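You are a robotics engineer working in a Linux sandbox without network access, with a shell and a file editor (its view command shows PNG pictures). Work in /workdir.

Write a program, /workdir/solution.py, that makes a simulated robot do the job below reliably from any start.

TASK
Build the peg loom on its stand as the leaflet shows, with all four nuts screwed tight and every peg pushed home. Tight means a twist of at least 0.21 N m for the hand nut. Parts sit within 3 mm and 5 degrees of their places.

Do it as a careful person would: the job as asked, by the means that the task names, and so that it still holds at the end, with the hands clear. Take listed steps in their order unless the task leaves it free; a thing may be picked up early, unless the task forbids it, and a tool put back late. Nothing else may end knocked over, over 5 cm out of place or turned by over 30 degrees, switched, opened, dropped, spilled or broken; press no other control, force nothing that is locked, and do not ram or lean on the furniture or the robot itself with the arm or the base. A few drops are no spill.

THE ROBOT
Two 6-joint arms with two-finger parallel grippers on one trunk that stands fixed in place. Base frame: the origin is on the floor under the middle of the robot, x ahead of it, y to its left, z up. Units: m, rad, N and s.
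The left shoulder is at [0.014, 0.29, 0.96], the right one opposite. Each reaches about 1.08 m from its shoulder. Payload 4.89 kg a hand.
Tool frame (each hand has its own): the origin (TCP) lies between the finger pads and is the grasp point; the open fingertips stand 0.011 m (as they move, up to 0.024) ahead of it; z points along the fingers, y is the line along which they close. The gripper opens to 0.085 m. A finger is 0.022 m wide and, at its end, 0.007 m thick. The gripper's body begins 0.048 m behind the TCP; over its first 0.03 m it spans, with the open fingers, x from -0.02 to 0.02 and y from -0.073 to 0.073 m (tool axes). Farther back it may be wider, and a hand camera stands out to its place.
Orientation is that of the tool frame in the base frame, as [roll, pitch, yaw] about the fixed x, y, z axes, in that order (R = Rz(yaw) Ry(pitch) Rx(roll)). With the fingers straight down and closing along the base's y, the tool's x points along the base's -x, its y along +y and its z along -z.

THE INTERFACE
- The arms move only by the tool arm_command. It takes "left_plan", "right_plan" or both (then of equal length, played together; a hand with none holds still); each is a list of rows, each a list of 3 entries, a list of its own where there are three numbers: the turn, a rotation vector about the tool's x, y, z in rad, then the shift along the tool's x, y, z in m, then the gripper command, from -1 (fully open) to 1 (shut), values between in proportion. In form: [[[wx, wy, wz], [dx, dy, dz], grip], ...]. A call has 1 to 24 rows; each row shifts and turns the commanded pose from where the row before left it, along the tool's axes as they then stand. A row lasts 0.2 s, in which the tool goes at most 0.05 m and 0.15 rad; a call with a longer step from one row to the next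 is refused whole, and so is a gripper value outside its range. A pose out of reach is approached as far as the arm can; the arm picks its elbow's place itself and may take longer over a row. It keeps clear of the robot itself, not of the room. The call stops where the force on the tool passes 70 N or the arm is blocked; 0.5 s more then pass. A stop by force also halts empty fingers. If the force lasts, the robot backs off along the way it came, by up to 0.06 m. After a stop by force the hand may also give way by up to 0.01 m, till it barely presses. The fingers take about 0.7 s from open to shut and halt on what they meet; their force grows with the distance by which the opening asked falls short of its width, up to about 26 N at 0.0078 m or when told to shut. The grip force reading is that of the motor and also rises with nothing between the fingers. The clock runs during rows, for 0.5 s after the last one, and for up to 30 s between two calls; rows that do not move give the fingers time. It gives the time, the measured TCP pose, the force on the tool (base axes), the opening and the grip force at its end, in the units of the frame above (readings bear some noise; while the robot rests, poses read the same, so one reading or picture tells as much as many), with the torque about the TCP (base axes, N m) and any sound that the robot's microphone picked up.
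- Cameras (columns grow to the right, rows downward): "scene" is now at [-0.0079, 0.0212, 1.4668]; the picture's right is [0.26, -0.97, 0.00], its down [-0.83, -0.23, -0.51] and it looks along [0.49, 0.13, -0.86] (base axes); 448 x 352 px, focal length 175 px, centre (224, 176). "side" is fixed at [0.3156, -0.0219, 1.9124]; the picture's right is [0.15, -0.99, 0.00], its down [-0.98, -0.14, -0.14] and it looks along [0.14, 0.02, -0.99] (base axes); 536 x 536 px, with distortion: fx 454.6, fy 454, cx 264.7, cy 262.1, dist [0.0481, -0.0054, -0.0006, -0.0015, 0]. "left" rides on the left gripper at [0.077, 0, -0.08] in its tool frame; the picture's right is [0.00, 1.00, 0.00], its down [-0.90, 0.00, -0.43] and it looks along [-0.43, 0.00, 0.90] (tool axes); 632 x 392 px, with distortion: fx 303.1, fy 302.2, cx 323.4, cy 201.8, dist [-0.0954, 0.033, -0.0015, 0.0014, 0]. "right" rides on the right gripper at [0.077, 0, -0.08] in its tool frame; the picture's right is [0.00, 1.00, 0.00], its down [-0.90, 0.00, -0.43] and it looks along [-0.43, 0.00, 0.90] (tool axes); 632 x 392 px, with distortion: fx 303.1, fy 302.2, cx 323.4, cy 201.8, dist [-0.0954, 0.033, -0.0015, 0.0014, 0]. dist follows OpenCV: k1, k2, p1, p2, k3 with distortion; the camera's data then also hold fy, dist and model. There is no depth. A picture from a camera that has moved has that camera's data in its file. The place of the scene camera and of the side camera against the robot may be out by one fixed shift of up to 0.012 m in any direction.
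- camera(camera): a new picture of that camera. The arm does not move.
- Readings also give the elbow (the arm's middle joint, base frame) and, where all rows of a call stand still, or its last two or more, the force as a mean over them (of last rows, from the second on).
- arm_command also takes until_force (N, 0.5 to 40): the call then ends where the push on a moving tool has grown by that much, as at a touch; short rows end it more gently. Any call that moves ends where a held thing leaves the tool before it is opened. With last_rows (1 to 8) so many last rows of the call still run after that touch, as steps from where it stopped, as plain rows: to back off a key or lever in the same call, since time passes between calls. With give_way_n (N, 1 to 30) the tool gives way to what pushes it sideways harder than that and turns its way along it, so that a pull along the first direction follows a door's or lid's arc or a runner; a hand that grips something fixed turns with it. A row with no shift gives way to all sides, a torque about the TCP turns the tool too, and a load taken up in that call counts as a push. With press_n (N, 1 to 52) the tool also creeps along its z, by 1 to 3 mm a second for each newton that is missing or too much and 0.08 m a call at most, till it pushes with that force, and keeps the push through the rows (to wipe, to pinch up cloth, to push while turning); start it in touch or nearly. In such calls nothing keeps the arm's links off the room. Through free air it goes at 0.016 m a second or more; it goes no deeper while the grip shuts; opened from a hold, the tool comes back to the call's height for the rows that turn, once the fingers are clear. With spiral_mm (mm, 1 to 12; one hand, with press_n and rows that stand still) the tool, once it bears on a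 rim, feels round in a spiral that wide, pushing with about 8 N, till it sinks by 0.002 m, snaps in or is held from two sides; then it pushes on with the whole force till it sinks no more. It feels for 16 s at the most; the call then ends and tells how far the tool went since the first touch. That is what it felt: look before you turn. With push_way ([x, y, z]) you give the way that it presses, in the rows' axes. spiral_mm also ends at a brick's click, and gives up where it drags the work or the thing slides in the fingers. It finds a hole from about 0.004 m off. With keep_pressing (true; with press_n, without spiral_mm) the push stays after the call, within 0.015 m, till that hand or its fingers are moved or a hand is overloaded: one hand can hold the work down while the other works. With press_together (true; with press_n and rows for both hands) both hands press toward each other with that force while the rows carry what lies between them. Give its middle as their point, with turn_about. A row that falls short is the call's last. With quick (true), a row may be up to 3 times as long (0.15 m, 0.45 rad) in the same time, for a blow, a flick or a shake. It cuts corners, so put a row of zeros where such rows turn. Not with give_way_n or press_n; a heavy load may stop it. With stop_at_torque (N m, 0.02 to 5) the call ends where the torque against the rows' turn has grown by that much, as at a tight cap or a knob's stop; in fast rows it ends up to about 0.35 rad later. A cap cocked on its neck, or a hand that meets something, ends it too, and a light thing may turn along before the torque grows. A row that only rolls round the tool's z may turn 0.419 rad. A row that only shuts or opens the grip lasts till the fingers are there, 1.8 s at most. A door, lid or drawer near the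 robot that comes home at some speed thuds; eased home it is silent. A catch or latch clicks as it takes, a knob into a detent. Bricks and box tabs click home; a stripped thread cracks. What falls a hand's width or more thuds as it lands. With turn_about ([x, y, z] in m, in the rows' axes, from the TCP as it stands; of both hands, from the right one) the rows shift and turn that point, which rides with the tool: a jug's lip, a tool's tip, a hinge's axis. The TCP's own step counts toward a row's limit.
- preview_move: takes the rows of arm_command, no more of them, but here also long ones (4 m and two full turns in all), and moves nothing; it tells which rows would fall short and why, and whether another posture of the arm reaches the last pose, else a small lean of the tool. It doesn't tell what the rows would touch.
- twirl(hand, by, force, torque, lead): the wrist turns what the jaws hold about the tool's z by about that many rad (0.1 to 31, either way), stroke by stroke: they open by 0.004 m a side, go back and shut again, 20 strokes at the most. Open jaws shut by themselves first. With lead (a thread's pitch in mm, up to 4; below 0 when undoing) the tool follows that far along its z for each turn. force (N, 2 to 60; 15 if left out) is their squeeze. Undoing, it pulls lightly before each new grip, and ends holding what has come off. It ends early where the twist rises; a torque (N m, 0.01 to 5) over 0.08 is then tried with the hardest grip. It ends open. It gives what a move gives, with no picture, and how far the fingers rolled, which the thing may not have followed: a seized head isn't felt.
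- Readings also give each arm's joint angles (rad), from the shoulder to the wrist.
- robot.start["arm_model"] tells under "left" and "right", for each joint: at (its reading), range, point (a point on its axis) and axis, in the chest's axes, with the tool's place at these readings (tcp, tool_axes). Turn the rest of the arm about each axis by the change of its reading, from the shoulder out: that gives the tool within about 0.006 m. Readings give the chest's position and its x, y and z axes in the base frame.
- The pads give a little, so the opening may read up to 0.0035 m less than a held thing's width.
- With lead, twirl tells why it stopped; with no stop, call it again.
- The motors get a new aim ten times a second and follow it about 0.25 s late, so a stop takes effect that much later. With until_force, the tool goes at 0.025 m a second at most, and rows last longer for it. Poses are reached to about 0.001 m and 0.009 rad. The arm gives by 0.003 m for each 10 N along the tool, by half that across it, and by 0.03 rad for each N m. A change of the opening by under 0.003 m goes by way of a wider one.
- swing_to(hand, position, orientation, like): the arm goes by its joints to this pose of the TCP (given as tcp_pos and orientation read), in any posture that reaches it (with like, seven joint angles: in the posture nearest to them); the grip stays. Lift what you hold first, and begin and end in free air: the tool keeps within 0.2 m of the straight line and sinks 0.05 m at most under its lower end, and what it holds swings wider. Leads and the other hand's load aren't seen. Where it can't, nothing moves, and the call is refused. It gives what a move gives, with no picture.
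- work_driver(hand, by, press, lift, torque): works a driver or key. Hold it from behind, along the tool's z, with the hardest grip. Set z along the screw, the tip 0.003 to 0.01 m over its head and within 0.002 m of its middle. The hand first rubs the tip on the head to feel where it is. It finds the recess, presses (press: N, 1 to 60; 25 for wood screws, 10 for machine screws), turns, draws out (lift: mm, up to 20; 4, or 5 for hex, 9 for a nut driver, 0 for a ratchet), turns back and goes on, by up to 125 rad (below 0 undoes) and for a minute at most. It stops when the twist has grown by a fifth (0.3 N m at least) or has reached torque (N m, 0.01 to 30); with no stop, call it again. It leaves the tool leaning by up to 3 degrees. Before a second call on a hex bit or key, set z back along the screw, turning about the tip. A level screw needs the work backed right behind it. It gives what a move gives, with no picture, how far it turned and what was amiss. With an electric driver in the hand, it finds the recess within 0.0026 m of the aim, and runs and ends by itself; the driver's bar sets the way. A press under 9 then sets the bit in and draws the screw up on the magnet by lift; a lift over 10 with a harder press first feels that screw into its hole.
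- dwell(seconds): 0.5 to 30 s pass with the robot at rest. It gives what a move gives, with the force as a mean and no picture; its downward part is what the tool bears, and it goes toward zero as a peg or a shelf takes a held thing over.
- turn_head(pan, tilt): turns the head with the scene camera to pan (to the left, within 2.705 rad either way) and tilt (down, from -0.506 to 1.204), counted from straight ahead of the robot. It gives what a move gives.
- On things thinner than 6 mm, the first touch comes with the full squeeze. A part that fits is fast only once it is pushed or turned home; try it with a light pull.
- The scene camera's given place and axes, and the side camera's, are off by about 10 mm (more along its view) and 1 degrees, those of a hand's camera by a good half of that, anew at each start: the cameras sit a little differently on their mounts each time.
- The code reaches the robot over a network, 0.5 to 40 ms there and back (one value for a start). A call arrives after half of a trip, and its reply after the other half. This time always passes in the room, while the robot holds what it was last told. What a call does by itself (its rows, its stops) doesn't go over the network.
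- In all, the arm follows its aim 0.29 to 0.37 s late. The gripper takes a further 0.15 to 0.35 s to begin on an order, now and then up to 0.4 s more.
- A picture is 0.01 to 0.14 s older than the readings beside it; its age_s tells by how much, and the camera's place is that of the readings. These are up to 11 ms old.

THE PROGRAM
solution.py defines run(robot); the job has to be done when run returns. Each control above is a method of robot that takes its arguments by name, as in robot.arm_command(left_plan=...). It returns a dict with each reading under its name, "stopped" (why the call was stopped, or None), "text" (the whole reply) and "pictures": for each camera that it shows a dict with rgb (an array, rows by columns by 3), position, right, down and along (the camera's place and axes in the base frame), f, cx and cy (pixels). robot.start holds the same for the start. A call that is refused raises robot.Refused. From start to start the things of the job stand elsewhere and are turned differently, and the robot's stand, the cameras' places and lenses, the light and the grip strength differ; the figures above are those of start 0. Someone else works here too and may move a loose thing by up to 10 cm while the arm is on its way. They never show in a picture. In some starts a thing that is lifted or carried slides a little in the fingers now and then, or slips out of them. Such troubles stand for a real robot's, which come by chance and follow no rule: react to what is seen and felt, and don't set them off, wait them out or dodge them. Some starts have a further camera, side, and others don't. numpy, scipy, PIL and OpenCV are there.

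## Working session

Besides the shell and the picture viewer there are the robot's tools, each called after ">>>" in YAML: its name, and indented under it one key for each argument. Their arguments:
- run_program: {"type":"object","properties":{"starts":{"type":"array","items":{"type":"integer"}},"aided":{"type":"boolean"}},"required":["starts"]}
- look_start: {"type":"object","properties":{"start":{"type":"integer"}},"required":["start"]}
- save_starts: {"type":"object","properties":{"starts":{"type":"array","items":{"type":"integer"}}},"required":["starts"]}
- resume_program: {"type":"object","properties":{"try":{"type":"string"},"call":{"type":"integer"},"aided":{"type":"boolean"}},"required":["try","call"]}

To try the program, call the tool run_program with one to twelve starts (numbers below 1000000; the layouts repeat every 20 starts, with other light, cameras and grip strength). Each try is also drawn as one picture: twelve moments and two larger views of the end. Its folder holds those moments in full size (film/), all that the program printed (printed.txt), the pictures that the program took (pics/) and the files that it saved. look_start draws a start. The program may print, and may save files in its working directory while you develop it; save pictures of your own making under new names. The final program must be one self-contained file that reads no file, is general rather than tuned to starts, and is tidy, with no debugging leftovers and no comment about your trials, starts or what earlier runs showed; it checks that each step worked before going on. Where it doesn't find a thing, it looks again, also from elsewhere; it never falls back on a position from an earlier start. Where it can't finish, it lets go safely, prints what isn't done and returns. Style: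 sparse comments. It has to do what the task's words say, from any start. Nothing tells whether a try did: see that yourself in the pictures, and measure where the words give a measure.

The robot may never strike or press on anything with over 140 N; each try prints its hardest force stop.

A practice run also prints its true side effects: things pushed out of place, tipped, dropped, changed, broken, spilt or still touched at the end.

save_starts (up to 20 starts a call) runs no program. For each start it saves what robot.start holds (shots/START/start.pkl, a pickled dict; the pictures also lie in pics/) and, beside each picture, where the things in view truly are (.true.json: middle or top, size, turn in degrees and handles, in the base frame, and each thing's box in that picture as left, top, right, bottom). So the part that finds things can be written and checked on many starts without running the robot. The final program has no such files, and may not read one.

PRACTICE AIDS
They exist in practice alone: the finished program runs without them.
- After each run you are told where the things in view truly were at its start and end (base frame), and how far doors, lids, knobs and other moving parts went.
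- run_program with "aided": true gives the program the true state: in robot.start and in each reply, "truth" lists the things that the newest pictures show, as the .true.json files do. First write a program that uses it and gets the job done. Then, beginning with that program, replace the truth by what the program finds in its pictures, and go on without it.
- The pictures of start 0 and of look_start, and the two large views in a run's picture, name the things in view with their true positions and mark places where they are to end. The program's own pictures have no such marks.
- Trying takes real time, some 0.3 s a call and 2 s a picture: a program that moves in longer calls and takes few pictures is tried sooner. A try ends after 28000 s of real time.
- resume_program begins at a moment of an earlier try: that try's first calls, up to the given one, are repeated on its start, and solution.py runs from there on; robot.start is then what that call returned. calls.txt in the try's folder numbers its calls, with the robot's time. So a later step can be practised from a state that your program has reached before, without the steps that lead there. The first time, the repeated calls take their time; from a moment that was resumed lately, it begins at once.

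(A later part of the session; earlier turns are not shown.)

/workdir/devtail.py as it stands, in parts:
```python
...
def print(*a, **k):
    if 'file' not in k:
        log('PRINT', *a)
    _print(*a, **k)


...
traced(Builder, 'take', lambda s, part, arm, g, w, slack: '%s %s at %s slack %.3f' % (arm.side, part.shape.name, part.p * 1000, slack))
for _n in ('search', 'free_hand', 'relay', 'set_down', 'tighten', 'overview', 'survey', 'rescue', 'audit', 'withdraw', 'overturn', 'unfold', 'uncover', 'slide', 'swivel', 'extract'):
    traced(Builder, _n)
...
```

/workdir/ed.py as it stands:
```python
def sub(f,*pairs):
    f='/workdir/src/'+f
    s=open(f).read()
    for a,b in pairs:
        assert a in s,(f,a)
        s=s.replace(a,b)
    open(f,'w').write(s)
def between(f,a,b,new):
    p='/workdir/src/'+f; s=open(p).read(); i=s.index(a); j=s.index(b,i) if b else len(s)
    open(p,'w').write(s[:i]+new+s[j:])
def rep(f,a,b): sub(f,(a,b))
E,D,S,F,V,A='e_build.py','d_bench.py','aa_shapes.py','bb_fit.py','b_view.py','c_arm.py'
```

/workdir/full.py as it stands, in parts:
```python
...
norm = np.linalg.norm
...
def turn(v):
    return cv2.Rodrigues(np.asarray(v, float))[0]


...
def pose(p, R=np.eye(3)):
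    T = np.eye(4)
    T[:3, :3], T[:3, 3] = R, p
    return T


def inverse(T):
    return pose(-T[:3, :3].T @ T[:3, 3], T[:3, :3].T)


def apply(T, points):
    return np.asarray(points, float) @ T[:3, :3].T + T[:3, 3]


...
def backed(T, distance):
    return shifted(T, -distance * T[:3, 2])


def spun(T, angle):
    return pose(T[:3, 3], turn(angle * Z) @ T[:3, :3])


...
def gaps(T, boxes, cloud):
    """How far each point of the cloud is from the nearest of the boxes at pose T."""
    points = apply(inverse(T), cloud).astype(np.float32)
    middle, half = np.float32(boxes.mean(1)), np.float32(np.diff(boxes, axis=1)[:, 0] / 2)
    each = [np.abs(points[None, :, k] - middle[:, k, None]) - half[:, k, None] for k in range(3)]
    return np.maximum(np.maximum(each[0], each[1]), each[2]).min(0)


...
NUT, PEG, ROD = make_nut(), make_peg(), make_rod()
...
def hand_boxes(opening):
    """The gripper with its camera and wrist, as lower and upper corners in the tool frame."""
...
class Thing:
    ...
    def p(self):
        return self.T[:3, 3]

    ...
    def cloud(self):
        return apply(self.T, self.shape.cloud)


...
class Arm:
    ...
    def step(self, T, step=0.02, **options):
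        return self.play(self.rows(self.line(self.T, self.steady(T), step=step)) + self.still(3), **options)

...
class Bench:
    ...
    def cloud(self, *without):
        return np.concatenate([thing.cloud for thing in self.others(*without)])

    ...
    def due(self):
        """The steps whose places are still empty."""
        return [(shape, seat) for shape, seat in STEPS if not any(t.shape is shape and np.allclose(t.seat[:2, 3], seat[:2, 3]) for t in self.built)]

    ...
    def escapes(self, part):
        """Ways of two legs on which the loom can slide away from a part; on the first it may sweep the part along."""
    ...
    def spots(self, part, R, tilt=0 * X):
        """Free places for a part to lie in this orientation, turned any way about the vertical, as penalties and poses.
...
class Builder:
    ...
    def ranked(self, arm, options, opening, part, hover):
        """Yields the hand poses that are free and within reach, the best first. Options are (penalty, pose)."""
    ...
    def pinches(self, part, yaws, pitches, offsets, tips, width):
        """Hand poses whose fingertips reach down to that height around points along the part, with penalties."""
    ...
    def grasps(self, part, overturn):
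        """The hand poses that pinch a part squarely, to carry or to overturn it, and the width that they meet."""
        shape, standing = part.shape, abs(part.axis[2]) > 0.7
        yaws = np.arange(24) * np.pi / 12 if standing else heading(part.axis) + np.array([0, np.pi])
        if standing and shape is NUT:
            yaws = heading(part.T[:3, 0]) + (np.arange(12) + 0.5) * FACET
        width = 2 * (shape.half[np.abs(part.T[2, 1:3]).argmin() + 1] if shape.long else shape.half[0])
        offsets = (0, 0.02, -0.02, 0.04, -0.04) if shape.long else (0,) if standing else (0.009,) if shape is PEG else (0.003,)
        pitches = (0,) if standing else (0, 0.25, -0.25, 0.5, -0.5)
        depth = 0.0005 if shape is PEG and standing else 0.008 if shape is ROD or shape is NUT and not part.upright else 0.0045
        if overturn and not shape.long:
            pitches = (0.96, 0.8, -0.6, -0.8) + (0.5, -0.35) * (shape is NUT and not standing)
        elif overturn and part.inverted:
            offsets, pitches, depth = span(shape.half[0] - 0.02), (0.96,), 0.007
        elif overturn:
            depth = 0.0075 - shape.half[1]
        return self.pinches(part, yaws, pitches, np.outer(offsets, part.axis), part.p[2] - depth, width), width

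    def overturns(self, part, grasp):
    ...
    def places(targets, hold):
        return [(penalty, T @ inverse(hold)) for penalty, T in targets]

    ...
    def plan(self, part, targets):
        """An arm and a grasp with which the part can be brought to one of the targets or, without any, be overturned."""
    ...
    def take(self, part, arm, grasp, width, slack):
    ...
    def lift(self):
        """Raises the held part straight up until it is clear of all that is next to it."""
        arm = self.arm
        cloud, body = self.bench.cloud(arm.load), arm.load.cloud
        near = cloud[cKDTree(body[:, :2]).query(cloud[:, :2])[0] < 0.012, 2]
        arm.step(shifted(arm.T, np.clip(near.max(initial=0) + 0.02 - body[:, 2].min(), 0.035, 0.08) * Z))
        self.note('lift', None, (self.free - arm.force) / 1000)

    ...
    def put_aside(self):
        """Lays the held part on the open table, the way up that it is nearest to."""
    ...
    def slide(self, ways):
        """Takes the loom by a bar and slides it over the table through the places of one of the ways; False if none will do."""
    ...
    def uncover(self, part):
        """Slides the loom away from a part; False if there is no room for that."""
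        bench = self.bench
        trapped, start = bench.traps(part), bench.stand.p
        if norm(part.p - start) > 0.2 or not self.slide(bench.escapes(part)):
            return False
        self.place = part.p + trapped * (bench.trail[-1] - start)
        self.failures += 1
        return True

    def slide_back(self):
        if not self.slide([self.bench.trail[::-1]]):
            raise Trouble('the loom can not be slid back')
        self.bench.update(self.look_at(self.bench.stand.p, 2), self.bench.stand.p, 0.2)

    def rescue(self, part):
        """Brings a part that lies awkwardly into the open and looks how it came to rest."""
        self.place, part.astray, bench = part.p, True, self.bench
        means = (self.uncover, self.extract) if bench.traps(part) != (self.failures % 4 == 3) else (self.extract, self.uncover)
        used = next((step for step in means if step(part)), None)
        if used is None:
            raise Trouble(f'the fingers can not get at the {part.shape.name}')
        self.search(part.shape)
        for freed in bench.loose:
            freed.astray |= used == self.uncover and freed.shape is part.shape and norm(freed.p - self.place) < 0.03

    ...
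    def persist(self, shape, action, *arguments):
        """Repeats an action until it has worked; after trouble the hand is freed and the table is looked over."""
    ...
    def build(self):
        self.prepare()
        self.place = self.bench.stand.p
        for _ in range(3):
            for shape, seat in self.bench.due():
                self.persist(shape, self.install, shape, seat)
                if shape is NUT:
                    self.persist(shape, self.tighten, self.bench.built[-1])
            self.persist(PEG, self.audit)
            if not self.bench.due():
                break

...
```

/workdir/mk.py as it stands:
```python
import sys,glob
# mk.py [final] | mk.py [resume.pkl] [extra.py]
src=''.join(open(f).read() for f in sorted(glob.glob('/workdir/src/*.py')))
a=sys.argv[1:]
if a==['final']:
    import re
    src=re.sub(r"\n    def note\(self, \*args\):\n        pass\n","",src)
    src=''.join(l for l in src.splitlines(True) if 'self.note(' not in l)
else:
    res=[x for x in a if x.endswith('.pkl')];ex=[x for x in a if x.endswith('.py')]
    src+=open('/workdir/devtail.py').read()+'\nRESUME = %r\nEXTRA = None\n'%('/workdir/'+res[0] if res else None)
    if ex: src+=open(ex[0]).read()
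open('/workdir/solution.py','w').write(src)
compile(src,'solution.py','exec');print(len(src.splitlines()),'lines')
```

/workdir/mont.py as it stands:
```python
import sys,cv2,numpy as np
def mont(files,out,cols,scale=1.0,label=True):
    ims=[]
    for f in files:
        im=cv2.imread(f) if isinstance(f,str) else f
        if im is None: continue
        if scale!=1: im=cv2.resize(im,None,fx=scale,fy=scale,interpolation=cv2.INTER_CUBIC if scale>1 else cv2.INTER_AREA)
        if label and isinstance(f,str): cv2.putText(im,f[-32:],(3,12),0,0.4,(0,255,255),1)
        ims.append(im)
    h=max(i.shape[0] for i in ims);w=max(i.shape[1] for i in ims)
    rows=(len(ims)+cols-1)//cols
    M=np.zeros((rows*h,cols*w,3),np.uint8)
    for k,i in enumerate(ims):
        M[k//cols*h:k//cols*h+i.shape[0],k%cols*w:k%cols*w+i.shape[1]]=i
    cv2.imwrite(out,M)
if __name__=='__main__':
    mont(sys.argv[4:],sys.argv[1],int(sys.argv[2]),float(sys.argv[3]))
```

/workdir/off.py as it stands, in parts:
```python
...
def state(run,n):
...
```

```bash
cd /workdir && cat src/b_view.py src/bb_fit.py | head -460
```

```text
COLOURS = {
    'table': lambda red, blue, light: ramp(np.hypot(red, blue), 0.09, 0.05),
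    'warm': lambda red, blue, light: ramp(red, 0.05, 0.11) * ramp(red - blue, -0.08, -0.02),
    'pale': lambda red, blue, light: ramp(red, 0.04, 0.09) * ramp(light * np.exp(-red), 0.65, 0.95),
    'green': lambda red, blue, light: ramp(blue, -0.05, -0.11) * ramp(red, 0.08, 0.02),
    'tan': lambda red, blue, light: ramp(red - blue, 0.2, 0.3) * ramp(red, 0.06, 0.12) * ramp(red + blue, 0.24, 0.17),
    'pine': lambda red, blue, light: ramp(red, 0.05, 0.1) * ramp(red + blue, 0.26, 0.19),
    'ivory': lambda red, blue, light: ramp(red, 0.05, 0.1) * ramp(red - blue, 0.38, 0.26),
    'orange': lambda red, blue, light: ramp(red, 0.2, 0.3) * ramp(0.4 * red - blue, 0.36, 0.44),
    'teal': lambda red, blue, light: ramp(red - blue, -0.15, -0.3),
}


def table_tone(rgb):
    """The table's colour for a camera: the greenest of those that fill a good part of its picture."""
    soft = cv2.GaussianBlur(np.float32(rgb), (0, 0), 0.8)[::4, ::4] + 6
    hue = np.log(soft[..., ::2] / soft[..., 1:2])[soft[..., 1] > 40]
    counts, red, blue = np.histogram2d(*hue.T, bins=60, range=[(-0.6, 0.6)] * 2)
    share = ndimage.uniform_filter(counts, 3)
    i, j = min(np.argwhere((share == ndimage.maximum_filter(share, 5)) & (share > 0.15 * share.max())), key=sum)
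    return np.array([red[i], blue[j]]) + 0.01


class View:
    """One picture of a hand camera, freed of distortion, with the hand's pose when it was taken."""

    def __init__(self, picture, arm):
        self.arm, self.hand, self.width = arm, arm.T, arm.width
        u, _, vt = np.linalg.svd(np.array([picture[k] for k in ('right', 'down', 'along')]).T)
        self.given = pose(picture['position'], u @ vt)
        self.K = np.array([[picture['f'], 0, picture['cx']], [0, picture.get('fy', picture['f']), picture['cy']], [0, 0, 1]])
        rgb = np.ascontiguousarray(picture['rgb'])
        self.size = rgb.shape[1::-1]
        maps = cv2.initUndistortRectifyMap(self.K, np.array(picture.get('dist', np.zeros(5)), float), None, self.K, self.size, cv2.CV_32FC1)
        self.rgb = cv2.remap(rgb.astype(np.float32), *maps, cv2.INTER_CUBIC, borderMode=cv2.BORDER_REPLICATE).clip(0, 255)
        self.remount(arm.mount)
        self.blank_fingers()
        self.balance()

    def blank_fingers(self):
        self.blind = np.full(self.size[::-1], 9, np.float32)
        self.blind[3:-3, 3:-3] = 0
        for low, high in hand_boxes(self.width)[:8]:
            self.paint(self.blind, apply(self.hand, grid(*zip(low, high))), 9, 5 if self.arm.mount.any() else 25)

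    def balance(self):
        """Refers the colours to that of the table close by."""
        soft = cv2.GaussianBlur(self.rgb, (0, 0), 0.8) + 6
        hue = np.log(soft[..., ::2] / soft[..., 1:2])
        usable = (self.blind == 0) & (soft[..., 1] > 40)
        for width in (0.06, 0.04, 0.025):
            weight = np.exp(-0.5 * ((hue[::4, ::4] - self.arm.tone) ** 2).sum(2) / width ** 2) * usable[::4, ::4]
            if weight.mean() > 0.05:
                self.arm.tone = (hue[::4, ::4] * weight[..., None]).sum((0, 1)) / weight.sum()
        table = np.float32(usable & (norm(hue - self.arm.tone, axis=2) < 0.05))[::4, ::4]
        level = np.median(soft[::4, ::4, 1][table > 0]) if table.any() else 128
        mean = np.float32(level * np.exp([self.arm.tone[0], 0, self.arm.tone[1]]))
        blur = lambda image: cv2.GaussianBlur(image, (0, 0), 7)
        local = (blur(soft[::4, ::4] * table[..., None]) + 0.02 * mean) / (blur(table)[..., None] + 0.02)
        # Wood that is overexposed turns white; it gets back some of its red.
        self.plain = soft / mean
        self.plain[..., 0] *= 1 + 0.25 * ramp(soft.min(2), 190, 250)
        self.relative = soft / cv2.resize(local, self.size)
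        self.clipped, self.masks = soft[..., 0] > 256, {}

    def mask(self, colour):
        """How much each pixel looks like a colour, from 0 to 1."""
        if colour not in self.masks:
            light = self.relative[..., 1]
            red, blue = np.log(self.relative[..., 0] / light), np.log(self.relative[..., 2] / light)
            red = np.where(self.clipped, np.maximum(red, np.maximum(blue, 0.12)), red)
            self.masks[colour] = np.float32(COLOURS[colour](red, blue, light))
        return self.masks[colour]

    def paint(self, image, corners, value, rim):
        corners = corners[(corners - self.p) @ self.T[:3, 2] > 0.004]
        if len(corners):
            hull = cv2.convexHull(self.project(corners).round().clip(-20000, 20000).astype(np.int32))
            cv2.fillConvexPoly(image, hull, value)
            cv2.polylines(image, [hull], True, value, rim)

    def cover(self, things, image=None):
        """For each pixel, the top of the highest known solid on or next to it."""
        layer = np.zeros_like(self.blind)
        for corners in sorted((apply(t.T, s.corners) for t in things for s in t.shape.solids), key=lambda c: c[:, 2].max()):
            self.paint(layer, corners, corners[:, 2].max(), 4)
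        return np.maximum(layer, self.blind if image is None else image)

    def seams(self, things):
        """Where the known things have their edges; small ones count as a whole."""
        image = np.float32(self.cover([thing for thing in things if thing.shape in (PEG, NUT, RACK)]) > 0)
        for corners in (apply(t.T, s.corners) for t in things for s in t.shape.solids if t.shape is not LEAFLET):
            for points in (corners, corners[corners[:, 2] > corners[:, 2].max() - 1e-4]):
                cv2.polylines(image, [cv2.convexHull(self.project(points).round().clip(-20000, 20000).astype(np.int32))], True, 1, 2)
        return image

    def remount(self, mount):
        self.T = self.given @ pose(mount[:3], turn(mount[3:]))
        self.p = self.T[:3, 3]
        self.P = self.K @ inverse(self.T)[:3]

    def project(self, points):
        h = (np.reshape(points, (-1, 3)) @ self.P[:, :3].T + self.P[:, 3]).reshape(np.shape(points))
        return h[..., :2] / np.maximum(h[..., 2:], 1e-3)

    def shows(self, thing):
        return np.mean(self.sample(self.blind, self.project(thing.cloud[::7]), 9) == 0)

    def onto(self, uv, z):
        """Where the rays of these pixels meet the height z."""
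        uv = np.asarray(uv, float)
        rays = np.concatenate([uv, np.ones(uv.shape[:-1] + (1,))], -1) @ np.linalg.inv(self.P[:, :3]).T
        return self.p + rays * (z - self.p[2]) / np.minimum(rays[..., 2:], -1e-3)

    @staticmethod
    def sample(image, uv, outside=0):
        flat = uv.reshape(-1, uv.shape[-2], 2).astype(np.float32)
        return cv2.remap(image, flat, None, cv2.INTER_LINEAR, borderValue=outside).reshape(uv.shape[:-1] + image.shape[2:])



FLAT, UPRIGHT, FREE = np.eye(6)[[0, 1, 5]], np.eye(6)[[0, 1, 2, 5]], np.eye(6)


def nudged(T, twist):
    return pose(T[:3, 3] + twist[:3], turn(twist[3:]) @ T[:3, :3])


def outline(view, points, flat):
    """Evenly spaced points on the picture outline of a face or a convex solid, with the outward normals."""
    uv = view.project(points)
    ring = np.argsort(heading((uv - uv.mean(0)).T)) if flat else cv2.convexHull(uv.astype(np.float32), returnPoints=False)[:, 0]
    ring = np.r_[ring, ring[0]]
    sides = np.diff(uv[ring], axis=0)
    lengths = norm(sides, axis=1) + 1e-9
    ends = np.cumsum(lengths)
    count = int(np.clip(ends[-1] / 3, 14, 200))
    at = (np.arange(count) + 0.5) / count * ends[-1]
    i = np.searchsorted(ends, at)
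    share = ((ends[i] - at) / lengths[i])[:, None]
    return points[ring[i]] * share + points[ring[i + 1]] * (1 - share), (sides[i] / lengths[i, None])[:, ::-1] * (1, -1)


class Edges:
    """The visible outlines of a thing in one view, matched to the edges of the picture within reach (m)."""

    def __init__(self, view, thing, cover, reach):
        self.view, self.bore = view, thing.shape is NUT and thing.T[2, 2] > 0.6
        pieces = [(np.zeros((0, 3)), np.zeros((0, 2)), np.zeros((0, 5)))]
        for solid in thing.shape.solids:
            top = apply(thing.T, solid.corners)[:, 2].max()
            for points, contrast, facing, mark in solid.outlines:
                points = apply(thing.T, points)
                if facing is not None:
                    facing, sight = thing.T[:3, :3] @ facing, view.p - points.mean(0)
                    if facing @ sight < (0.25 if facing[2] > 0.6 else 0.5 if mark and len(points) > 4 else 1) * norm(sight):
                        continue
                if ((points - view.p) @ view.T[:3, 2]).min() > 0.02:
                    points, normals = outline(view, points, facing is not None and np.ptp(points @ facing) < 1e-6)
                    pieces.append((points, normals, np.tile([*contrast, top, mark], (len(points), 1))))
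        points, normals, extra = map(np.concatenate, zip(*pieces))
        uv = view.project(points)
        if len(points):
            seen = view.sample(view.cover([thing], cover), uv, 9) < extra[:, 3] + 0.002
            on_edge = (np.abs(apply(inverse(thing.T), points)) > thing.shape.half - 1e-5).sum(1) > 1
            seen &= ~(on_edge & (extra[:, 4] > 0))
            points, normals, extra, uv = points[seen], normals[seen], extra[seen], uv[seen]
        self.points, self.normals, self.mark = apply(inverse(thing.T), points), normals, extra[:, 4] > 0
        self.found, self.weight, self.hit = uv, np.zeros(len(uv)), np.zeros(len(uv), bool)
        if len(points):
            self.match(uv, extra[:, :3], view.K[0, 0] / norm(points - view.p, axis=1).mean(), reach)

    def match(self, uv, contrast, scale, reach):
        reach = int(np.clip(reach * scale, 2, 24) + 0.5)
        along = np.arange(-reach - 1, reach + 1.1, 0.5)
        line = uv[:, None] + self.normals[:, None] * along[:, None]
        rgb = self.view.sample(self.view.plain, line)
        signal = np.einsum('ntc,nc->nt', rgb, contrast)
        fall = (signal[:, :-4] - signal[:, 4:]) / (rgb[:, 2:-2].mean(2) + 0.5)
        inside = np.where(self.mark[:, None], 1, 1 - self.view.sample(self.view.mask('table'), line[:, 2:-2] - 2 * self.normals[:, None]))
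        rows, offsets = np.arange(len(uv)), along[2:-2]
        best = np.argmax(fall * inside * np.exp(-0.5 * (offsets / reach) ** 2), axis=1)
        for _ in range(2):
            best = best.clip(1, len(offsets) - 2)
            slope = signal[:, :-4] - signal[:, 4:]
            before, peak, after = (slope[rows, best + k] for k in (-1, 0, 1))
            offset = offsets[best] + np.clip(0.25 * (after - before) / np.maximum(2 * peak - before - after, 1e-6), -0.5, 0.5)
            best = best + (after > peak) - (before > peak)
        best = best.clip(0, len(offsets) - 1)
        self.weight = ramp(fall[rows, best], 0.025, 0.07) * inside[rows, best]
        if self.bore and self.mark.any():
            # The brass ring may look light or dark, so only the bore's middle counts, not its size.
            circle = np.c_[self.normals, np.ones(len(uv))][self.mark]
            offset[self.mark] -= np.clip(np.linalg.lstsq(circle, offset[self.mark], rcond=None)[0][2], -0.0012 * scale, 0.0012 * scale)
        self.found = uv + self.normals * offset[:, None]
        self.hit = (self.weight > 0.3) & (np.abs(offset) < 0.7 + 0.0004 * scale)

    def offsets(self, T):
        return ((self.view.project(apply(T, self.points)) - self.found) * self.normals).sum(1)

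    def misfit(self, T):
        return self.offsets(T) * self.weight * (1 + self.mark)


class Fit:
    """Moves a thing along the given freedoms until its outlines lie on the edges of the views."""

    def __init__(self, thing, views, others, freedoms=FLAT, reach=0.005):
        self.shape, self.T = thing.shape, thing.T
        covers = [view.cover(others) for view in views]
        for width in [w for w in (0.012, 0.008, 0.005, 0.003, 0.002, 0.0015) if w <= reach] if len(freedoms) else []:
            edges, start = [Edges(view, self, cover, width) for view, cover in zip(views, covers)], self.T
            scale = freedoms / np.repeat([1000, 1000 * norm(self.shape.half)], 3)
            misfit = lambda x: np.concatenate([e.misfit(nudged(start, x @ scale)) for e in edges] + [0.1 * x])
            step = least_squares(misfit, np.zeros(len(scale)), loss='soft_l1' if width > 0.003 else 'cauchy', f_scale=0.6, xtol=1e-3, ftol=1e-4).x
            self.T = nudged(start, step @ scale)
        self.edges = [Edges(view, self, cover, 0.002) for view, cover in zip(views, covers)]
        hit, mark = (np.concatenate([getattr(e, name) for e in self.edges]) for name in ('hit', 'mark'))
        self.count = len(hit)
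        self.quality = hit[~mark].sum() / ((~mark).sum() + 5)
        self.marks = (hit[mark].sum() + 2) / (mark.sum() + 4)
        self.score = (hit - 0.5) @ (1 + 2 * mark) / (len(hit) + 20)
        self.p = self.T[:3, 3]
        on_side = self.shape in (RAIL, BAR) and abs(self.T[2, 2]) < 0.5
        self.good = self.quality > (0.55 if self.shape.long else 0.4) and (self.marks > 0.35 or on_side and self.quality > 0.75)

    def weakest(self):
        """The share of matching edges for the shift or turn on the table that has the least of them."""
        moves = [nudged(self.T, twist) for twist in FLAT / np.repeat([1000, 1000 * norm(self.shape.half)], 3)]
        J = np.concatenate([np.array([e.offsets(T) - e.offsets(self.T) for T in moves]).T for e in self.edges])
        hit = np.concatenate([e.hit for e in self.edges])
        return np.linalg.eigvals(np.linalg.solve(J.T @ J + 10 * np.eye(3), J[hit].T @ J[hit])).real.min()


def best_fit(thing, views, others, freedoms=FLAT, reach=0.005):
    """As Fit, but also tries a nut's other lobes, the other end of a nut or peg that lies, and a bar's next holes."""
    standing = abs(thing.T[2, 2]) > 0.5
    angles = (0, FACET) if thing.shape is NUT and standing else (0, np.pi) if thing.shape in (NUT, PEG) and not standing else (0,)
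    fits = [Fit(Thing(thing.shape, spun(thing.T, a)), views, others, freedoms, reach) for a in angles]
    if thing.shape is BAR and fits[0].marks < 0.85:
        fits += [Fit(Thing(BAR, fits[0].T @ pose(x * X)), views, others, freedoms, 0.005) for x in PEG_HOLES[1::2]]
    return max(fits, key=lambda fit: fit.score + 0.03 * (fit is fits[0] and thing.shape is BAR))


class Map:
    """What the views show at one height, on a square grid around a centre."""

    def __init__(self, views, centre, half, pitch, z, others=(), floor=0.0):
        steps = np.arange(-int(half / pitch), int(half / pitch) + 1) * pitch
        self.points = np.stack([*np.meshgrid(centre[0] + steps, centre[1] + steps), np.full((len(steps),) * 2, z)], -1).astype(np.float32)
        self.views, self.uv = views, [view.project(self.points).astype(np.float32) for view in views]
        self.valid = np.array([view.sample(view.cover(others), uv, 9) < floor + 0.003 for view, uv in zip(views, self.uv)])
        self.seen = self.valid.any(0)

    def layers(self, colour):
        return np.array([view.sample(view.mask(colour), uv) for view, uv in zip(self.views, self.uv)]) * self.valid

    def mean(self, colour):
        return (self.layers(colour).sum(0) / np.maximum(self.valid.sum(0), 1)).astype(np.float32)


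def template(shape, T, pitch):
    """The shape's foot and a ring around it, as two kernels."""
    n = int((norm(shape.half[:2] if T[2, 2] > 0.9 else shape.half) + 0.014) / pitch) + 1
    foot, whole = np.zeros((2, 2 * n + 1, 2 * n + 1), np.uint8)
    for solid in shape.solids:
        cloud = apply(T, solid.cloud)
        for image, points in ((foot, cloud[cloud[:, 2] < 0.05]), (whole, cloud)):
            if len(points):
                cv2.fillConvexPoly(image, cv2.convexHull(((points[:, :2] / pitch + n) * 16).astype(np.int32)), 1, shift=4)
    away = lambda image: cv2.distanceTransform(1 - image, cv2.DIST_L2, 3) * pitch
    foot = cv2.erode(foot, np.ones((3, 3))) if min(shape.half[:2]) > 3 * pitch else foot
    ring = (away(foot) < 0.008 + 2 * pitch) & (away(whole) > 0.002)
    return np.float32(foot / foot.sum()), np.float32(ring / ring.sum())


def candidates(shape, rest, views, others, table, centre, radius, least=0.35, most=16):
    """Poses on the table at which the shape, in one way of resting, matches the colours."""
    extent = np.abs(apply(rest, shape.cloud)).max(0)
    pitch = 0.004 if min(shape.half[:2]) > 0.01 and shape is not NUT else 0.002 if shape is PEG else 0.003
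    level = 0 if shape is LEAFLET else max(rest[2, 3], 0.006 if rest[2, 3] else 0.01)
    area = Map(views, centre, radius + max(extent[:2]), pitch, table + level, others, table)
    bare = np.maximum(area.layers('table'), area.layers('teal') * (shape is not BLOCK)).max(0)
    inside, outside = (area.mean(shape.colour) * (1 - bare) - 0.5) * area.seen, (bare - 0.5) * area.seen
    period = 2 * np.pi if shape is LEAFLET else np.pi
    yaws = [0.0] if shape in (NUT, PEG) and abs(rest[2, 2]) > 0.9 else np.arange(0, period, min(2 * pitch / max(extent[:2]), 0.26))
    best, angle = np.full(bare.shape, -1.0), np.zeros(bare.shape)
    for yaw in yaws:
        foot, ring = template(shape, pose(0 * X, turn(yaw * Z)) @ rest, pitch)
        score = sum(cv2.filter2D(np.float32(image), -1, kernel, borderType=cv2.BORDER_CONSTANT) for image, kernel in ((inside, foot), (outside, ring)))
        angle[score > best] = yaw
        best = np.maximum(best, score)
    peaks = np.argwhere((best > least) & (best == ndimage.maximum_filter(best, 2 * int(0.012 / pitch) + 1)))
    peaks = sorted(map(tuple, peaks), key=lambda i: -best[i])[:most]
    return [(best[i], pose([*area.points[i][:2], table], turn(angle[i] * Z)) @ rest) for i in peaks]


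def calibrate(arm, views, things, landmarks, table):
    """Finds how the camera sits on the hand, with the landmarks' poses; gives the table's height and the misfit."""
    for reach in (0.012, 0.005, 0.002):
        matches = []
        for view, (i, thing) in itertools.product(views, enumerate(landmarks)):
            if view.shows(thing) > 0.4:
                fit = Fit(thing, [view], [t for t in things if t is not thing], UPRIGHT if reach > 0.005 else FLAT, reach)
                if fit.quality > 0.55 and fit.count > 60:
                    matches.append((i, fit.edges[0]))
        if len({id(edges.view) for _, edges in matches}) < 4:
            raise Trouble(f'the {arm.side} camera saw too little to be calibrated')

        def unpack(x):
            for view in views:
                view.remount(x[:6])
            return [nudged(thing.T, twist @ FLAT + x[6] * np.eye(6)[2]) for thing, twist in zip(landmarks, x[7:].reshape(-1, 3))]

        def misfit(x):
            poses = unpack(x)
            return np.concatenate([edges.misfit(poses[i]) for i, edges in matches] + [30 * x])

        start = np.r_[arm.mount, np.zeros(1 + 3 * len(landmarks))]
        result = least_squares(misfit, start, loss='soft_l1' if reach > 0.005 else 'cauchy', f_scale=0.6, x_scale='jac', ftol=1e-4)
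        for thing, T in zip(landmarks, unpack(result.x)):
            thing.T = T
        arm.mount, table = result.x[:6], table + result.x[6]
        for view in views:
            view.blank_fingers()
    return table, np.median(np.abs(result.fun))


def find(shape, views, others, table, centre, radius, most):
    """Verified poses of a shape on the table, the best first."""
    fits = []
    for rest in shape.rests:
        for _, T in candidates(shape, rest, views, others, table, centre, radius, most=most):
            thing = Thing(shape, T)
            near = sorted((v for v in views if v.shows(thing) > 0.5), key=lambda v: norm(v.p - thing.p))[:5]
            if near and shape is ROD:
                thing.T = Fit(thing, near, others, UPRIGHT).T
                thing.T[2, 3] = table + (0.018 if thing.p[2] > table + 0.012 else 0.006)
            if near:
                fits.append(best_fit(thing, near, others))
    kept = []
    for fit in sorted(fits, key=lambda f: -f.score):
        if fit.good and all(not overlap(fit, other) for other in kept):
            kept.append(fit)
    return kept


def colour_volume(colour, views, others, cells, table, allowed):
    """How much the views agree that each cell holds a colour which neither a known thing nor the room accounts for."""
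    votes, count = 0, 0
    for view in views:
        uv, mask = view.project(cells), view.mask(colour)
        alike = [t for t in others if t.shape is RACK and colour != 'orange' or view.sample(mask, view.project(t.cloud)).mean() > 0.25 * view.shows(t)]
        pixels = np.stack(np.meshgrid(*(np.arange(2, n, 4) for n in view.size)), -1)
        room = np.float32(~allowed(view.onto(pixels, table).reshape(-1, 3))).reshape(pixels.shape[:2])
        known = cv2.dilate(view.cover(alike) + cv2.resize(room, view.size), np.ones((5, 5)))
        match, fresh = view.sample(mask, uv), view.sample(known, uv) == 0
        visible = view.sample(view.cover(others), uv, 9) < cells[..., 2] + 0.003
        votes, count = votes + visible * (match * fresh - 1.5 * (1 - match)), count + visible
    return np.float32(votes / np.maximum(count, 2.5))


def best_line(volume, length):
    """The stretch of that length on which a volume is highest, as its mean, middle and direction, all in cells."""
    rng, sure = np.random.default_rng(0), np.argwhere(volume > max(0.5 * volume.max(), 0.2))
    if not len(sure):
        return 0, 0 * X, X
    first, second = sure[rng.integers(len(sure), size=(2, 4000))]
    middle, way = first + 0.0, np.where(norm(second - first, axis=1)[:, None] < length, second - first, 0) + rng.normal(0, 0.5, first.shape)
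    for spread in (0, 2, 1, 0.5, 0.3):
        way = way / norm(way[:, :2], axis=1)[:, None]
        way[:, 2] = way[:, 2].clip(-0.5, 0.5)
        way = way / norm(way, axis=1)[:, None]
        points = middle[:, None] + way[:, None] * np.linspace(-0.5, 0.5, 25)[:, None] * length
        means = ndimage.map_coordinates(volume, points.T, order=1, cval=-1).mean(0) - 0.1 * np.abs(way[:, 2])
        best = np.argsort(-means)[:40]
        result = means[best[0]], middle[best[0]], way[best[0]]
        middle, way = np.tile(middle[best], (40, 1)), np.tile(way[best], (40, 1))
        middle = middle + rng.normal(0, spread or 1, middle.shape) + way * rng.normal(0, length * (spread or 3) / 15, (len(way), 1))
        way = way + rng.normal(0, 2 * (spread or 1) / length, way.shape)
    return result


def peg_votes(view, cover, seams, middles, axes, reach):
    """For each pose of a peg, how many points on its outline show an edge of its own, and how many could."""
    unit = lambda v: v / (norm(v, axis=-1)[..., None] + 1e-9)
    sight, axes = unit(middles - view.p)[:, None], axes[:, None]
    side = unit(np.cross(axes, sight))
    ahead, (along, radius, end) = np.cross(sight, side), PEG_RIM.T[..., None]
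    rim = middles[:, None] + along * axes + radius * side + 0.0045 * end * ahead * np.abs((axes * sight).sum(2))[..., None]
    inner, on, outer, beyond = (view.project(rim + k * reach * (np.sign(radius) * side + end * ahead)) for k in (-1, 0, 1, 3))
    a, b, c = (np.log(view.sample(view.plain, uv, 1) + 0.05) for uv in (inner, outer, beyond))
    visible, tan = view.sample(cover, inner, 9) < rim[..., 2] + 0.003, view.sample(view.mask('tan'), inner)
    edge, known = tan * ramp(np.minimum(norm(a - b, axis=2), norm(a - 2 * b + c, axis=2)), 0.06, 0.22), view.sample(seams, on)
    return (visible * (edge * (1 - known) - 0.5 * (1 - tan))).sum(1), (visible * (1 - edge * known)).sum(1)


def best_peg(views, others, table, hints):
    """The pose of a peg, on the loom's wood or at one of the hints, whose outline the views show best, and how well."""
    rng, layers = np.random.default_rng(0), [(view, view.cover(others), view.seams(others)) for view in views]
    axes = rng.normal(0, 1, (120000, 3)) * rng.choice([(1, 1, 0), (1, 1, 0), (1, 1, 0.7), (0, 0, 1)], 120000)
    axes /= norm(axes, axis=1)[:, None]
    wood = np.concatenate([thing.cloud for thing in others if thing.shape in (STAND, RAIL)])
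    middles = rng.choice(wood, len(axes)) + rng.uniform(-0.008, 0.008, axes.shape) * (1, 1, 0) + np.outer(0.0065 + 0.013 * np.abs(axes[:, 2]), Z)
    if len(hints):
        middles[::4] = rng.choice(hints, len(axes) // 4) + rng.normal(0, 0.002, axes[::4].shape)
    for keep, spread in ((600, 0.002), (300, 0.0015), (100, 0.001), (50, 0.0007), (50, 0.0004), (1, 0)):
        core = (middles[:, None] + axes[:, None] * [[-0.015], [-0.005], [0.013]]).reshape(-1, 3)
        room = np.min([gaps(thing.T, thing.shape.boxes, core) for thing in others if thing.shape is not LEAFLET] + [core[:, 2] - table], axis=0)
        resting = np.abs((room.reshape(-1, 3) - (0.0039, 0.0065, 0.006)).min(1) - 0.0005) < 0.0025
        middles, axes = middles[resting][:32000], axes[resting][:32000]
        votes, count = np.sum([peg_votes(*layer, middles, axes, max(spread, 0.0012)) for layer in layers], axis=0)
        scores = votes / (count + len(PEG_RIM))
        best = np.tile(np.argsort(-scores)[:keep], 6000 // keep)
        middles = middles[best] + rng.normal(0, spread, (6000, 3)) + axes[best] * rng.normal(0, 2 * spread, (6000, 1))
        axes = axes[best] * np.where(rng.random((6000, 1)) < 100 * spread, -1, 1) + rng.normal(0, 80 * spread, (6000, 3))
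        axes /= norm(axes, axis=1)[:, None]
    return pose(middles[0], turn(swing(Z, axes[0]))), scores.max()


def find_astray(shape, views, others, table, centre, allowed):
    """A part that lies on or against other things, and how sure that is."""
    pitch, radius = (0.004, 0.28) if shape.long else (0.003, 0.18)
    steps = np.arange(-radius, radius, pitch)
    cells = np.stack(np.meshgrid(centre[0] + steps, centre[1] + steps, table + np.arange(0.001, 0.1, pitch), indexing='ij'), -1)
    volume = colour_volume(HUE[shape], views, others, cells, table, allowed)
    volume[~allowed(cells[:, :, 0].reshape(-1, 3)).reshape(volume.shape[:2])] = -0.1
    support = cKDTree(np.concatenate([thing.cloud for thing in others if thing.shape is not LEAFLET]))
    high = (cells[..., 2] > table + 0.035) & (volume > 0) & (not shape.long)
    volume[high] *= support.query(cells[high])[0] < 0.035
    volume = ndimage.gaussian_filter(volume, 0.3 * shape.half.min() / pitch, mode='nearest')
    if shape is PEG:
        T, score = best_peg(views, others, table, cells[volume > 0.25])
        sure = score + 0.08 + 0.25 * volume[norm(cells - T[:3, 3], axis=3) < 0.005].max(initial=0)
        return Thing(PEG, T, True) if sure > 0.3 else None, sure
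    mean, middle, way = best_line(volume, 1.8 * shape.half.max() / pitch)
    if mean < 0.15:
        return None, 0
    along = turn(heading(way) * Z) @ turn(-np.arcsin(way[2]) * Y)
    rough = [Thing(shape, pose(cells[0, 0, 0] + pitch * middle, along @ rest[:3, :3])) for rest in shape.rests]
    fit = max((best_fit(thing, views, others, FREE, 0.008) for thing in rough), key=lambda f: f.score)
    return Thing(shape, fit.T if fit.good else rough[0].T, True), mean + 0.5 * fit.good


def overlap(a, b):
    inside = np.abs(apply(inverse(a.T) @ b.T, b.shape.cloud)) < a.shape.half + 0.001
    return inside.all(1).mean() > 0.1
```

```bash
cd /workdir && rm -rf src_bak5 && cp -r src src_bak5 && cat > e12.py <<'EOF'
from ed import *
rep(E, '''        return self.pinches(part, yaws, pitches, np.outer(offsets, part.axis), part.p[2] - depth, width), width
''', '''        options = self.pinches(part, yaws, pitches, np.outer(offsets, part.axis), part.p[2] - depth, width)
        return [(penalty + more, T @ inverse(part.T) @ grasp) for more, T in self.rolled(shape, part.T) for penalty, grasp in options], width
''')
rep(E, '''    @staticmethod
    def alike(shape, target):
        return [(0, spun(target, angle)) for angle in ((0, np.pi) if shape.long else np.arange(24) * np.pi / 12)]
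''', '''    @staticmethod
    def rolled(shape, T):
        """A rod is the same when rolled, which lets the hand lean away from the pegs."""
        return [(20 * abs(angle), T @ pose(0 * X, turn(angle * X))) for angle in ((0, 0.22, -0.22) if shape is ROD else (0,))]

    def alike(self, shape, target):
        return [option for angle in ((0, np.pi) if shape.long else np.arange(24) * np.pi / 12) for option in self.rolled(shape, spun(target, angle))]
''')
rep(E, '''        if norm(part.p - start) > 0.2 or not self.slide(bench.escapes(part)):
''', '''        if norm(part.p - start) > 0.2 or part.cloud[:, 2].min() > bench.table + 0.012 or not self.slide(bench.escapes(part)):
''')
rep(E, '''    def slide_back(self):
''', '''    def unblock(self, part):
        """Takes out the rod that is next to a part; False if there is none to take."""
        bench = self.bench
        for rod in sorted((thing for thing in bench.built if thing.shape is ROD), key=lambda thing: norm(thing.p - part.p)):
            way = cKDTree(rod.cloud).query(part.p)[0] < 0.04 and self.plan(rod, bench.spots(rod, rod.T[:3, :3]))
            if way:
                self.take(rod, *way)
                bench.built.remove(rod)
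                bench.loose.append(rod)
                self.lift()
                self.put_aside()
                self.place = part.p
                return True
        return False

    def slide_back(self):
''')
rep(E, '''        used = next((step for step in means if step(part)), None)
''', '''        used = next((step for step in (*means, self.unblock) if step(part)), None)
''')
rep(E, '''            for shape, seat in self.bench.due():
                self.persist(shape, self.install, shape, seat)
''', '''            while self.bench.due():
                shape, seat = self.bench.due()[0]
                self.persist(shape, self.install, shape, seat)
''')
EOF
python e12.py && sed -i "s/'swivel', 'extract')/'swivel', 'extract', 'unblock')/" devtail.py && python mk.py && cat off.py && cat t41.py | head -60; ls runs | tail -30
```

```text
2070 lines
from dev import *
class FakeRobot:
    Refused=KeyError
    def __init__(s,start): s.start=dict(start,pictures={k:dict(rgb=np.full((40,40,3),99,np.uint8)) for k in('left','right')});s.previews=0
    def preview_move(s,**k): s.previews+=1;return {}
def state(run,n):
    fs=sorted(glob.glob('/workdir/runs/%s/state_*.pkl'%run));f=min(fs,key=lambda f:abs(int(f[-8:-4])-n))
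    S=pickle.load(open(f,'rb'))
    def th(x):
        t=Thing(SH[x[0]],x[1]);t.seat=x[2];return t
    b=Builder(FakeRobot(S['start']))
    for a,(m,tone,order) in zip(b.arms,S['arms']):
        a.mount,a.tone,a.order=m,tone,order;a.T=a.park;a.p,a.R=a.T[:3,3],a.T[:3,:3];a.q=a.solve(a.T)
    b.arm=b.arms[S['arm']]
    B=b.bench=Bench.__new__(Bench)
    B.trail=[];B.table,B.clutter,B.border,B.stand=S['table'],S['clutter'],S['border'],th(S['stand'])
    B.fixtures,B.loose,B.built=([th(x) for x in S[k]] for k in('fixtures','loose','built'))
    return b
from lit import *
from off import state
found=pickle.load(open('found%s.pkl'%sys.argv[1],'rb'))
for run,n,T,sure in found:
    b=state(run,n);B=b.bench;B.loose=[t for t in B.loose if t.shape is not PEG]
    B.loose=[t for t in B.loose if t.shape is not ROD]
    for shape,seat in [x for x in B.due() if x[0] is not PEG]:
        t=Thing(shape,B.stand.T@seat);t.seat=seat;B.built.append(t)
    part=Thing(PEG,B.stand.T@T,True);B.loose.append(part);t0=time.time()
    g=next(b.rough_grasps(part),None);k=0
    while g is None and k<2:
        k+=1;B.built.remove(min((t for t in B.built if t.shape is ROD),key=lambda t:norm(t.p-part.p)));g=next(b.rough_grasps(part),None)
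    s='none' if g is None else 'w%.0f open%.0f pitch%.2f yaw%.2f off%.0f'%(g[2]*1000,g[3]*1000,np.arccos(-g[1][2,2]),wrap(heading(g[1][:3,1])-heading(B.stand.T[:3,0]),np.pi),1000*norm((apply(g[1],0.02*Z)-part.p)[:2]))
    print(run[-2:],'%.2f'%sure,(T[:3,3]*1000).round(),T[:3,2].round(1),'trap' if B.traps(part) else '    ',s,'RODS %d'%k if k else '','%.0fs'%(time.time()-t0))
034_start47
034_start49
034_start5
034_start55
036_start15
036_start21
036_start22
036_start24
036_start3
036_start33
036_start46
036_start49
037_start60
037_start61
037_start64
037_start65
037_start69
037_start71
037_start73
037_start74
037_start78
038_start62
038_start63
038_start66
038_start67
038_start68
038_start70
038_start71
038_start72
038_start75
```

```bash
cd /workdir && cat > t42.py <<'EOF'
from off import *
import time
for run in ('037_start74','037_start78','036_start46','036_start22','036_start24'):
    fs=sorted(glob.glob('/workdir/runs/%s/state_*.pkl'%run))
    b=state(run,int(fs[-1][-8:-4]));B=b.bench
    B.loose=[]
    for shape,seat in B.due():
        t=Thing(shape,B.stand.T@seat);t.seat=seat;B.built.append(t)
    for rod in [t for t in B.built if t.shape is ROD]:
        t0=time.time()
        spots=B.spots(rod,rod.T[:3,:3])
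        way=b.plan(rod,spots)
        s=''
        if way:
            g=rod.T@way[1];s='%s tool z in stand %s'%(way[0].side,(B.stand.T[:3,:3].T@g[:3,2]).round(2))
            seat=rod.seat;B.built.remove(rod);B.loose.append(rod);old=rod.T;rod.T=spots[0][1]
            w2=b.plan(rod,b.alike(ROD,B.stand.T@seat))
            if w2:
                hold=inverse(w2[1]);G=next(b.ranked(w2[0],b.places(b.alike(ROD,B.stand.T@seat),hold),0.024,rod,0.06))
                s+=' back: grasp z %s place z %s'%((rod.T@w2[1])[:3,2].round(2),(B.stand.T[:3,:3].T@G[:3,2]).round(2))
            else: s+=' NO WAY BACK'
            rod.T=old;B.loose.remove(rod);B.built.append(rod)
        print(run,bool(way),s,'%.1fs'%(time.time()-t0))
EOF
python t42.py; cat dev.py | head -40; cat lit.py
```

```text
037_start74 False  4.3s
037_start74 False  3.8s
037_start78 False  4.3s
037_start78 False  4.1s
036_start46 False  4.2s
036_start46 False  3.8s
036_start22 False  4.3s
036_start22 False  3.4s
036_start24 False  3.4s
036_start24 False  3.2s
import sys,glob,pickle,importlib,os,time
src=''.join(open(f).read() for f in sorted(glob.glob('/workdir/src/*.py')))
open('/workdir/full.py','w').write(src)
from full import *
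import full
from mont import mont
np.set_printoptions(precision=4,suppress=True,linewidth=170)
DIRS=sorted(glob.glob('/workdir/runs/01[89]_start*'))
class FA:
    def __init__(s,side): s.side=side;s.mount=np.zeros(6);s.load=None;s.tone=np.array([-0.12,-0.13])
def load(d,mounts=True):
    D=pickle.load(open(d+'/data.pkl','rb'));A={s:FA(s) for s in('left','right')};V=[]
    if mounts and os.path.exists(d+'/m.pkl'):
        m=pickle.load(open(d+'/m.pkl','rb'))
        for s in A:A[s].mount=m[s]
    for l in D['log']:
        a=A[l['side']];a.T=l['T'];a.width=l['width'];v=View(l['pic'],a);v.tag=l['tag'];v.side=l['side'];V.append(v)
    return V,D['truth'],A
def bgr(v): return v.rgb[:,:,::-1].astype(np.uint8).copy()
SH={s.name:s for s in (STAND,BLOCK,BAR,RAIL,ROD,NUT,PEG,LEAFLET,RACK)}
def known(d): return [Thing(SH[n],T) for n,T in pickle.load(open(d+'/k.pkl','rb'))]
def draw(fits,v,k=2,gain=1,crop=None):
    im=cv2.resize(bgr(v),None,fx=k,fy=k,interpolation=cv2.INTER_CUBIC);U=[]
    for f in fits:
        for e in f.edges:
            if e.view is not v: continue
            uv=v.project(apply(f.T,e.points));U.append(uv)
            for p,q,h,w in zip(uv,e.found,e.hit,e.weight):
                P=tuple(int(c) for c in ((p+0.5)*k-0.5)*16);Q=tuple(int(c) for c in ((p+(q-p)*gain+0.5)*k-0.5)*16)
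                if gain>1 and w>0.3: cv2.line(im,P,Q,(255,0,255),1,cv2.LINE_AA,4)
                cv2.circle(im,P,16,(255,0,0) if h else (0,0,255),-1,cv2.LINE_AA,4)
    if crop:
        c=(v.project(fits[0].p)*k).astype(int);im=cv2.getRectSubPix(im,(crop,crop),tuple(map(float,c)))
    return im
def plot(b,W,res=0.0025):
    m=Map(W,b.stand.p+[0,0.1,0],0.55,res,b.table+0.01)
    im=sum(v.sample(v.rgb,uv)*ok[...,None] for v,uv,ok in zip(W,m.uv,m.valid))/np.maximum(m.valid.sum(0),1)[...,None]
    im=im[:,:,::-1].astype(np.uint8).copy();px=lambda P:((np.asarray(P)[:,:2]-m.points[0,0,:2])/res).round().astype(np.int32)
    for t in b.things:
        for s in t.shape.solids: cv2.polylines(im,[cv2.convexHull(px(apply(t.T,s.corners)))],True,(0,0,255) if t in b.loose and t.upright else (255,0,255) if t in b.loose else (255,0,0),1)
from dev import *
def rounds():
    out=[]
    for d in sorted(glob.glob('/workdir/runs/038_start*')):
        run=d.split('/')[-1];cur=None;k=0
        for l in open(d+'/log.txt'):
            w=l.split()
            if 'ROUND END' in l: out.append((run,cur));cur=None
            elif 'ROUND' in l: cur=[]
            elif cur is not None and len(w)>3 and w[3]=='look': cur.append(int(w[0]))
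    return out
def scene(run,ns):
    data=[rv(run,n) for n in ns];views=[d[0] for d in data];things=data[-1][1];stand=things[0]
    tr={}
    for v in views:
        for t in v.truth or []:
            if t['name']=='warp peg' and norm(np.array(t['centre'])-stand.p)<0.3 and not any(x.shape is PEG and norm(x.p-t['centre'])<0.02 for x in things):
                if not any(norm(np.array(k)-t['centre'])<0.005 for k in tr): tr[tuple(t['centre'])]=t
    return views,things,list(tr.values())
if __name__=='__main__':
    R=rounds();ims=[]
    for run,ns in R:
        views,things,tr=scene(run,ns)
        last=ns==[n for r,n in R if r==run][-1]
        if last:
            for t in tr: print(run[-2:],(apply(inverse(things[0].T),t['centre'])*1000).round(),t['yaw'],t['tilt'],t['size'])
            v=views[3];c=v.project(things[0].p+0.03*Z)
            ims.append(cv2.getRectSubPix(bgr(v),(320,320),tuple(map(float,c))))
    cv2.imwrite('v/a.png',np.vstack([np.hstack(ims[:4]),np.hstack(ims[4:8])]))
```

```bash
cd /workdir && cat > t43.py <<'EOF'
from off import *
import time
run='037_start74'
fs=sorted(glob.glob('/workdir/runs/%s/state_*.pkl'%run))
b=state(run,int(fs[-1][-8:-4]));B=b.bench
B.loose=[]
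for shape,seat in B.due():
    t=Thing(shape,B.stand.T@seat);t.seat=seat;B.built.append(t)
rod=[t for t in B.built if t.shape is ROD][0]
for ang in (0,0.1,0.15,0.22,0.28,0.35):
  Builder.rolled=staticmethod(lambda shape,T:[(0,T@pose(0*X,turn(a*X))) for a in (ang,-ang)])
  options,width=b.grasps(rod,False)
  for slack in (0.014,0.008):
    hand=hand_boxes(width+slack);cloud=B.cloud(rod)
    best=max(options,key=lambda o:min(gaps(U,hand,cloud).min() for U in (o[1],backed(o[1],0.02),backed(o[1],0.05))))[1]
    g=[gaps(best,hand[i:i+1],cloud) for i in range(len(hand))]
    print(ang,slack,(np.array([x.min() for x in g])*1000).round(1),(apply(inverse(B.stand.T),best[:3,3])*1000).round(),(B.stand.T[:3,:3].T@best[:3,2]).round(2),(apply(inverse(B.stand.T),cloud[np.min(g,0).argmin()])*1000).round())
EOF
python t43.py
```

```text
0 0.014 [10.2 14.  18.5 14.5 18.8  5.5 29.2 -2.3 11.1 22.9 33.6 82.7] [ 26. -37.  53.] [ 0.   -0.25 -0.97] [ 80. -27.  82.]
0 0.008 [10.2 11.  21.4 17.5 18.3  5.5 29.4 -1.1 12.2 24.5 35.8 92.1] [26.  3. 53.] [ 0.   -0.25 -0.97] [78. 29. 82.]
0.1 0.014 [ 7.8 15.8 18.2 14.6 13.8  8.7 25.   3.2 15.5 27.9 39.2 72.8] [ 24. -37.  53.] [ 0.1  -0.25 -0.96] [ 80. -27.  82.]
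0.1 0.008 [ 7.6 12.8 18.4 17.6 13.5  9.5 24.7  3.4 15.5 27.9 39.2 72.8] [ 24. -37.  53.] [ 0.1  -0.25 -0.96] [ 78. -29.  82.]
0.15 0.014 [ 6.7 16.8 17.8 14.5 12.4 10.1 22.5  6.  18.4 30.7 42.1 68.6] [ 23. -37.  53.] [ 0.14 -0.25 -0.96] [ 80. -27.  82.]
0.15 0.008 [ 6.4 13.8 17.5 17.5 12.4 11.7 22.2  5.9 18.4 30.7 42.1 68.6] [ 23. -37.  53.] [ 0.14 -0.25 -0.96] [ 78. -29.  82.]
0.22 0.014 [ 6.1 18.  14.3 14.1  9.5 11.8 20.3  7.5 17.2 32.8 44.  64. ] [ 22. -17.  53.] [ 0.21 -0.25 -0.95] [ 4. -8. 16.]
0.22 0.008 [ 5.8 15.  15.4 17.1  9.2 13.8 20.3  7.7 17.2 32.8 44.  64. ] [ 22. -17.  53.] [ 0.21 -0.25 -0.95] [  4. -15.  16.]
0.28 0.014 [ 4.6 17.7 12.9 13.7  6.7 13.1 17.8 11.1 14.5 36.1 47.2 57.9] [ 21. -17.  53.] [ 0.27 -0.25 -0.93] [  4. -15.  16.]
0.28 0.008 [ 6.2 16.1 13.6 16.7  7.3 15.8 17.5 10.8 14.5 36.1 47.2 57.9] [ 21. -17.  53.] [ 0.27 -0.25 -0.93] [  4. -15.  16.]
0.35 0.014 [ 3.9 17.  13.3 15.   6.2 14.7 20.7 17.9 10.9 40.9 45.  73.7] [20.  0. 50.] [ 0.34  0.   -0.94] [ 4. -8. 16.]
0.35 0.008 [ 4.8 17.3 12.1 16.   4.9 17.3 14.  15.2 10.9 40.2 45.  50.9] [ 20. -17.  52.] [ 0.33 -0.25 -0.91] [ 11. -15.  16.]
```

```bash
cd /workdir && python - <<'EOF'
from ed import *
rep(E,"self.plan(rod, bench.spots(rod, rod.T[:3, :3]))","self.plan(rod, self.alike(ROD, rod.T))")
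EOF
sed -i 's/way=b.plan(rod,spots)/way=b.plan(rod,b.alike(ROD,rod.T))/' t42.py && python t42.py
```

```text
037_start74 True left tool z in stand [ 0.22 -0.   -0.98] back: grasp z [ 0. -0. -1.] place z [-0. -0. -1.] 1.6s
037_start74 True left tool z in stand [-0.22 -0.   -0.98] back: grasp z [ 0. -0. -1.] place z [-0. -0. -1.] 1.4s
037_start78 True left tool z in stand [ 0.22 -0.   -0.98] back: grasp z [ 0.  0. -1.] place z [-0. -0. -1.] 1.2s
037_start78 True left tool z in stand [-0.22 -0.   -0.98] back: grasp z [ 0.  0. -1.] place z [-0. -0. -1.] 1.3s
036_start46 True left tool z in stand [ 0.22 -0.   -0.98] back: grasp z [ 0. -0. -1.] place z [ 0. -0. -1.] 1.2s
036_start46 True left tool z in stand [-0.22 -0.   -0.98] back: grasp z [ 0. -0. -1.] place z [ 0. -0. -1.] 1.1s
036_start22 True left tool z in stand [ 0.22 -0.   -0.98] back: grasp z [ 0.  0. -1.] place z [-0. -0. -1.] 1.1s
036_start22 True left tool z in stand [-0.22 -0.   -0.98] back: grasp z [ 0.  0. -1.] place z [-0. -0. -1.] 1.1s
036_start24 True left tool z in stand [ 0.22 -0.   -0.98] back: grasp z [ 0. -0. -1.] place z [ 0. -0. -1.] 1.1s
036_start24 True left tool z in stand [-0.22 -0.   -0.98] back: grasp z [ 0. -0. -1.] place z [ 0. -0. -1.] 1.0s
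```

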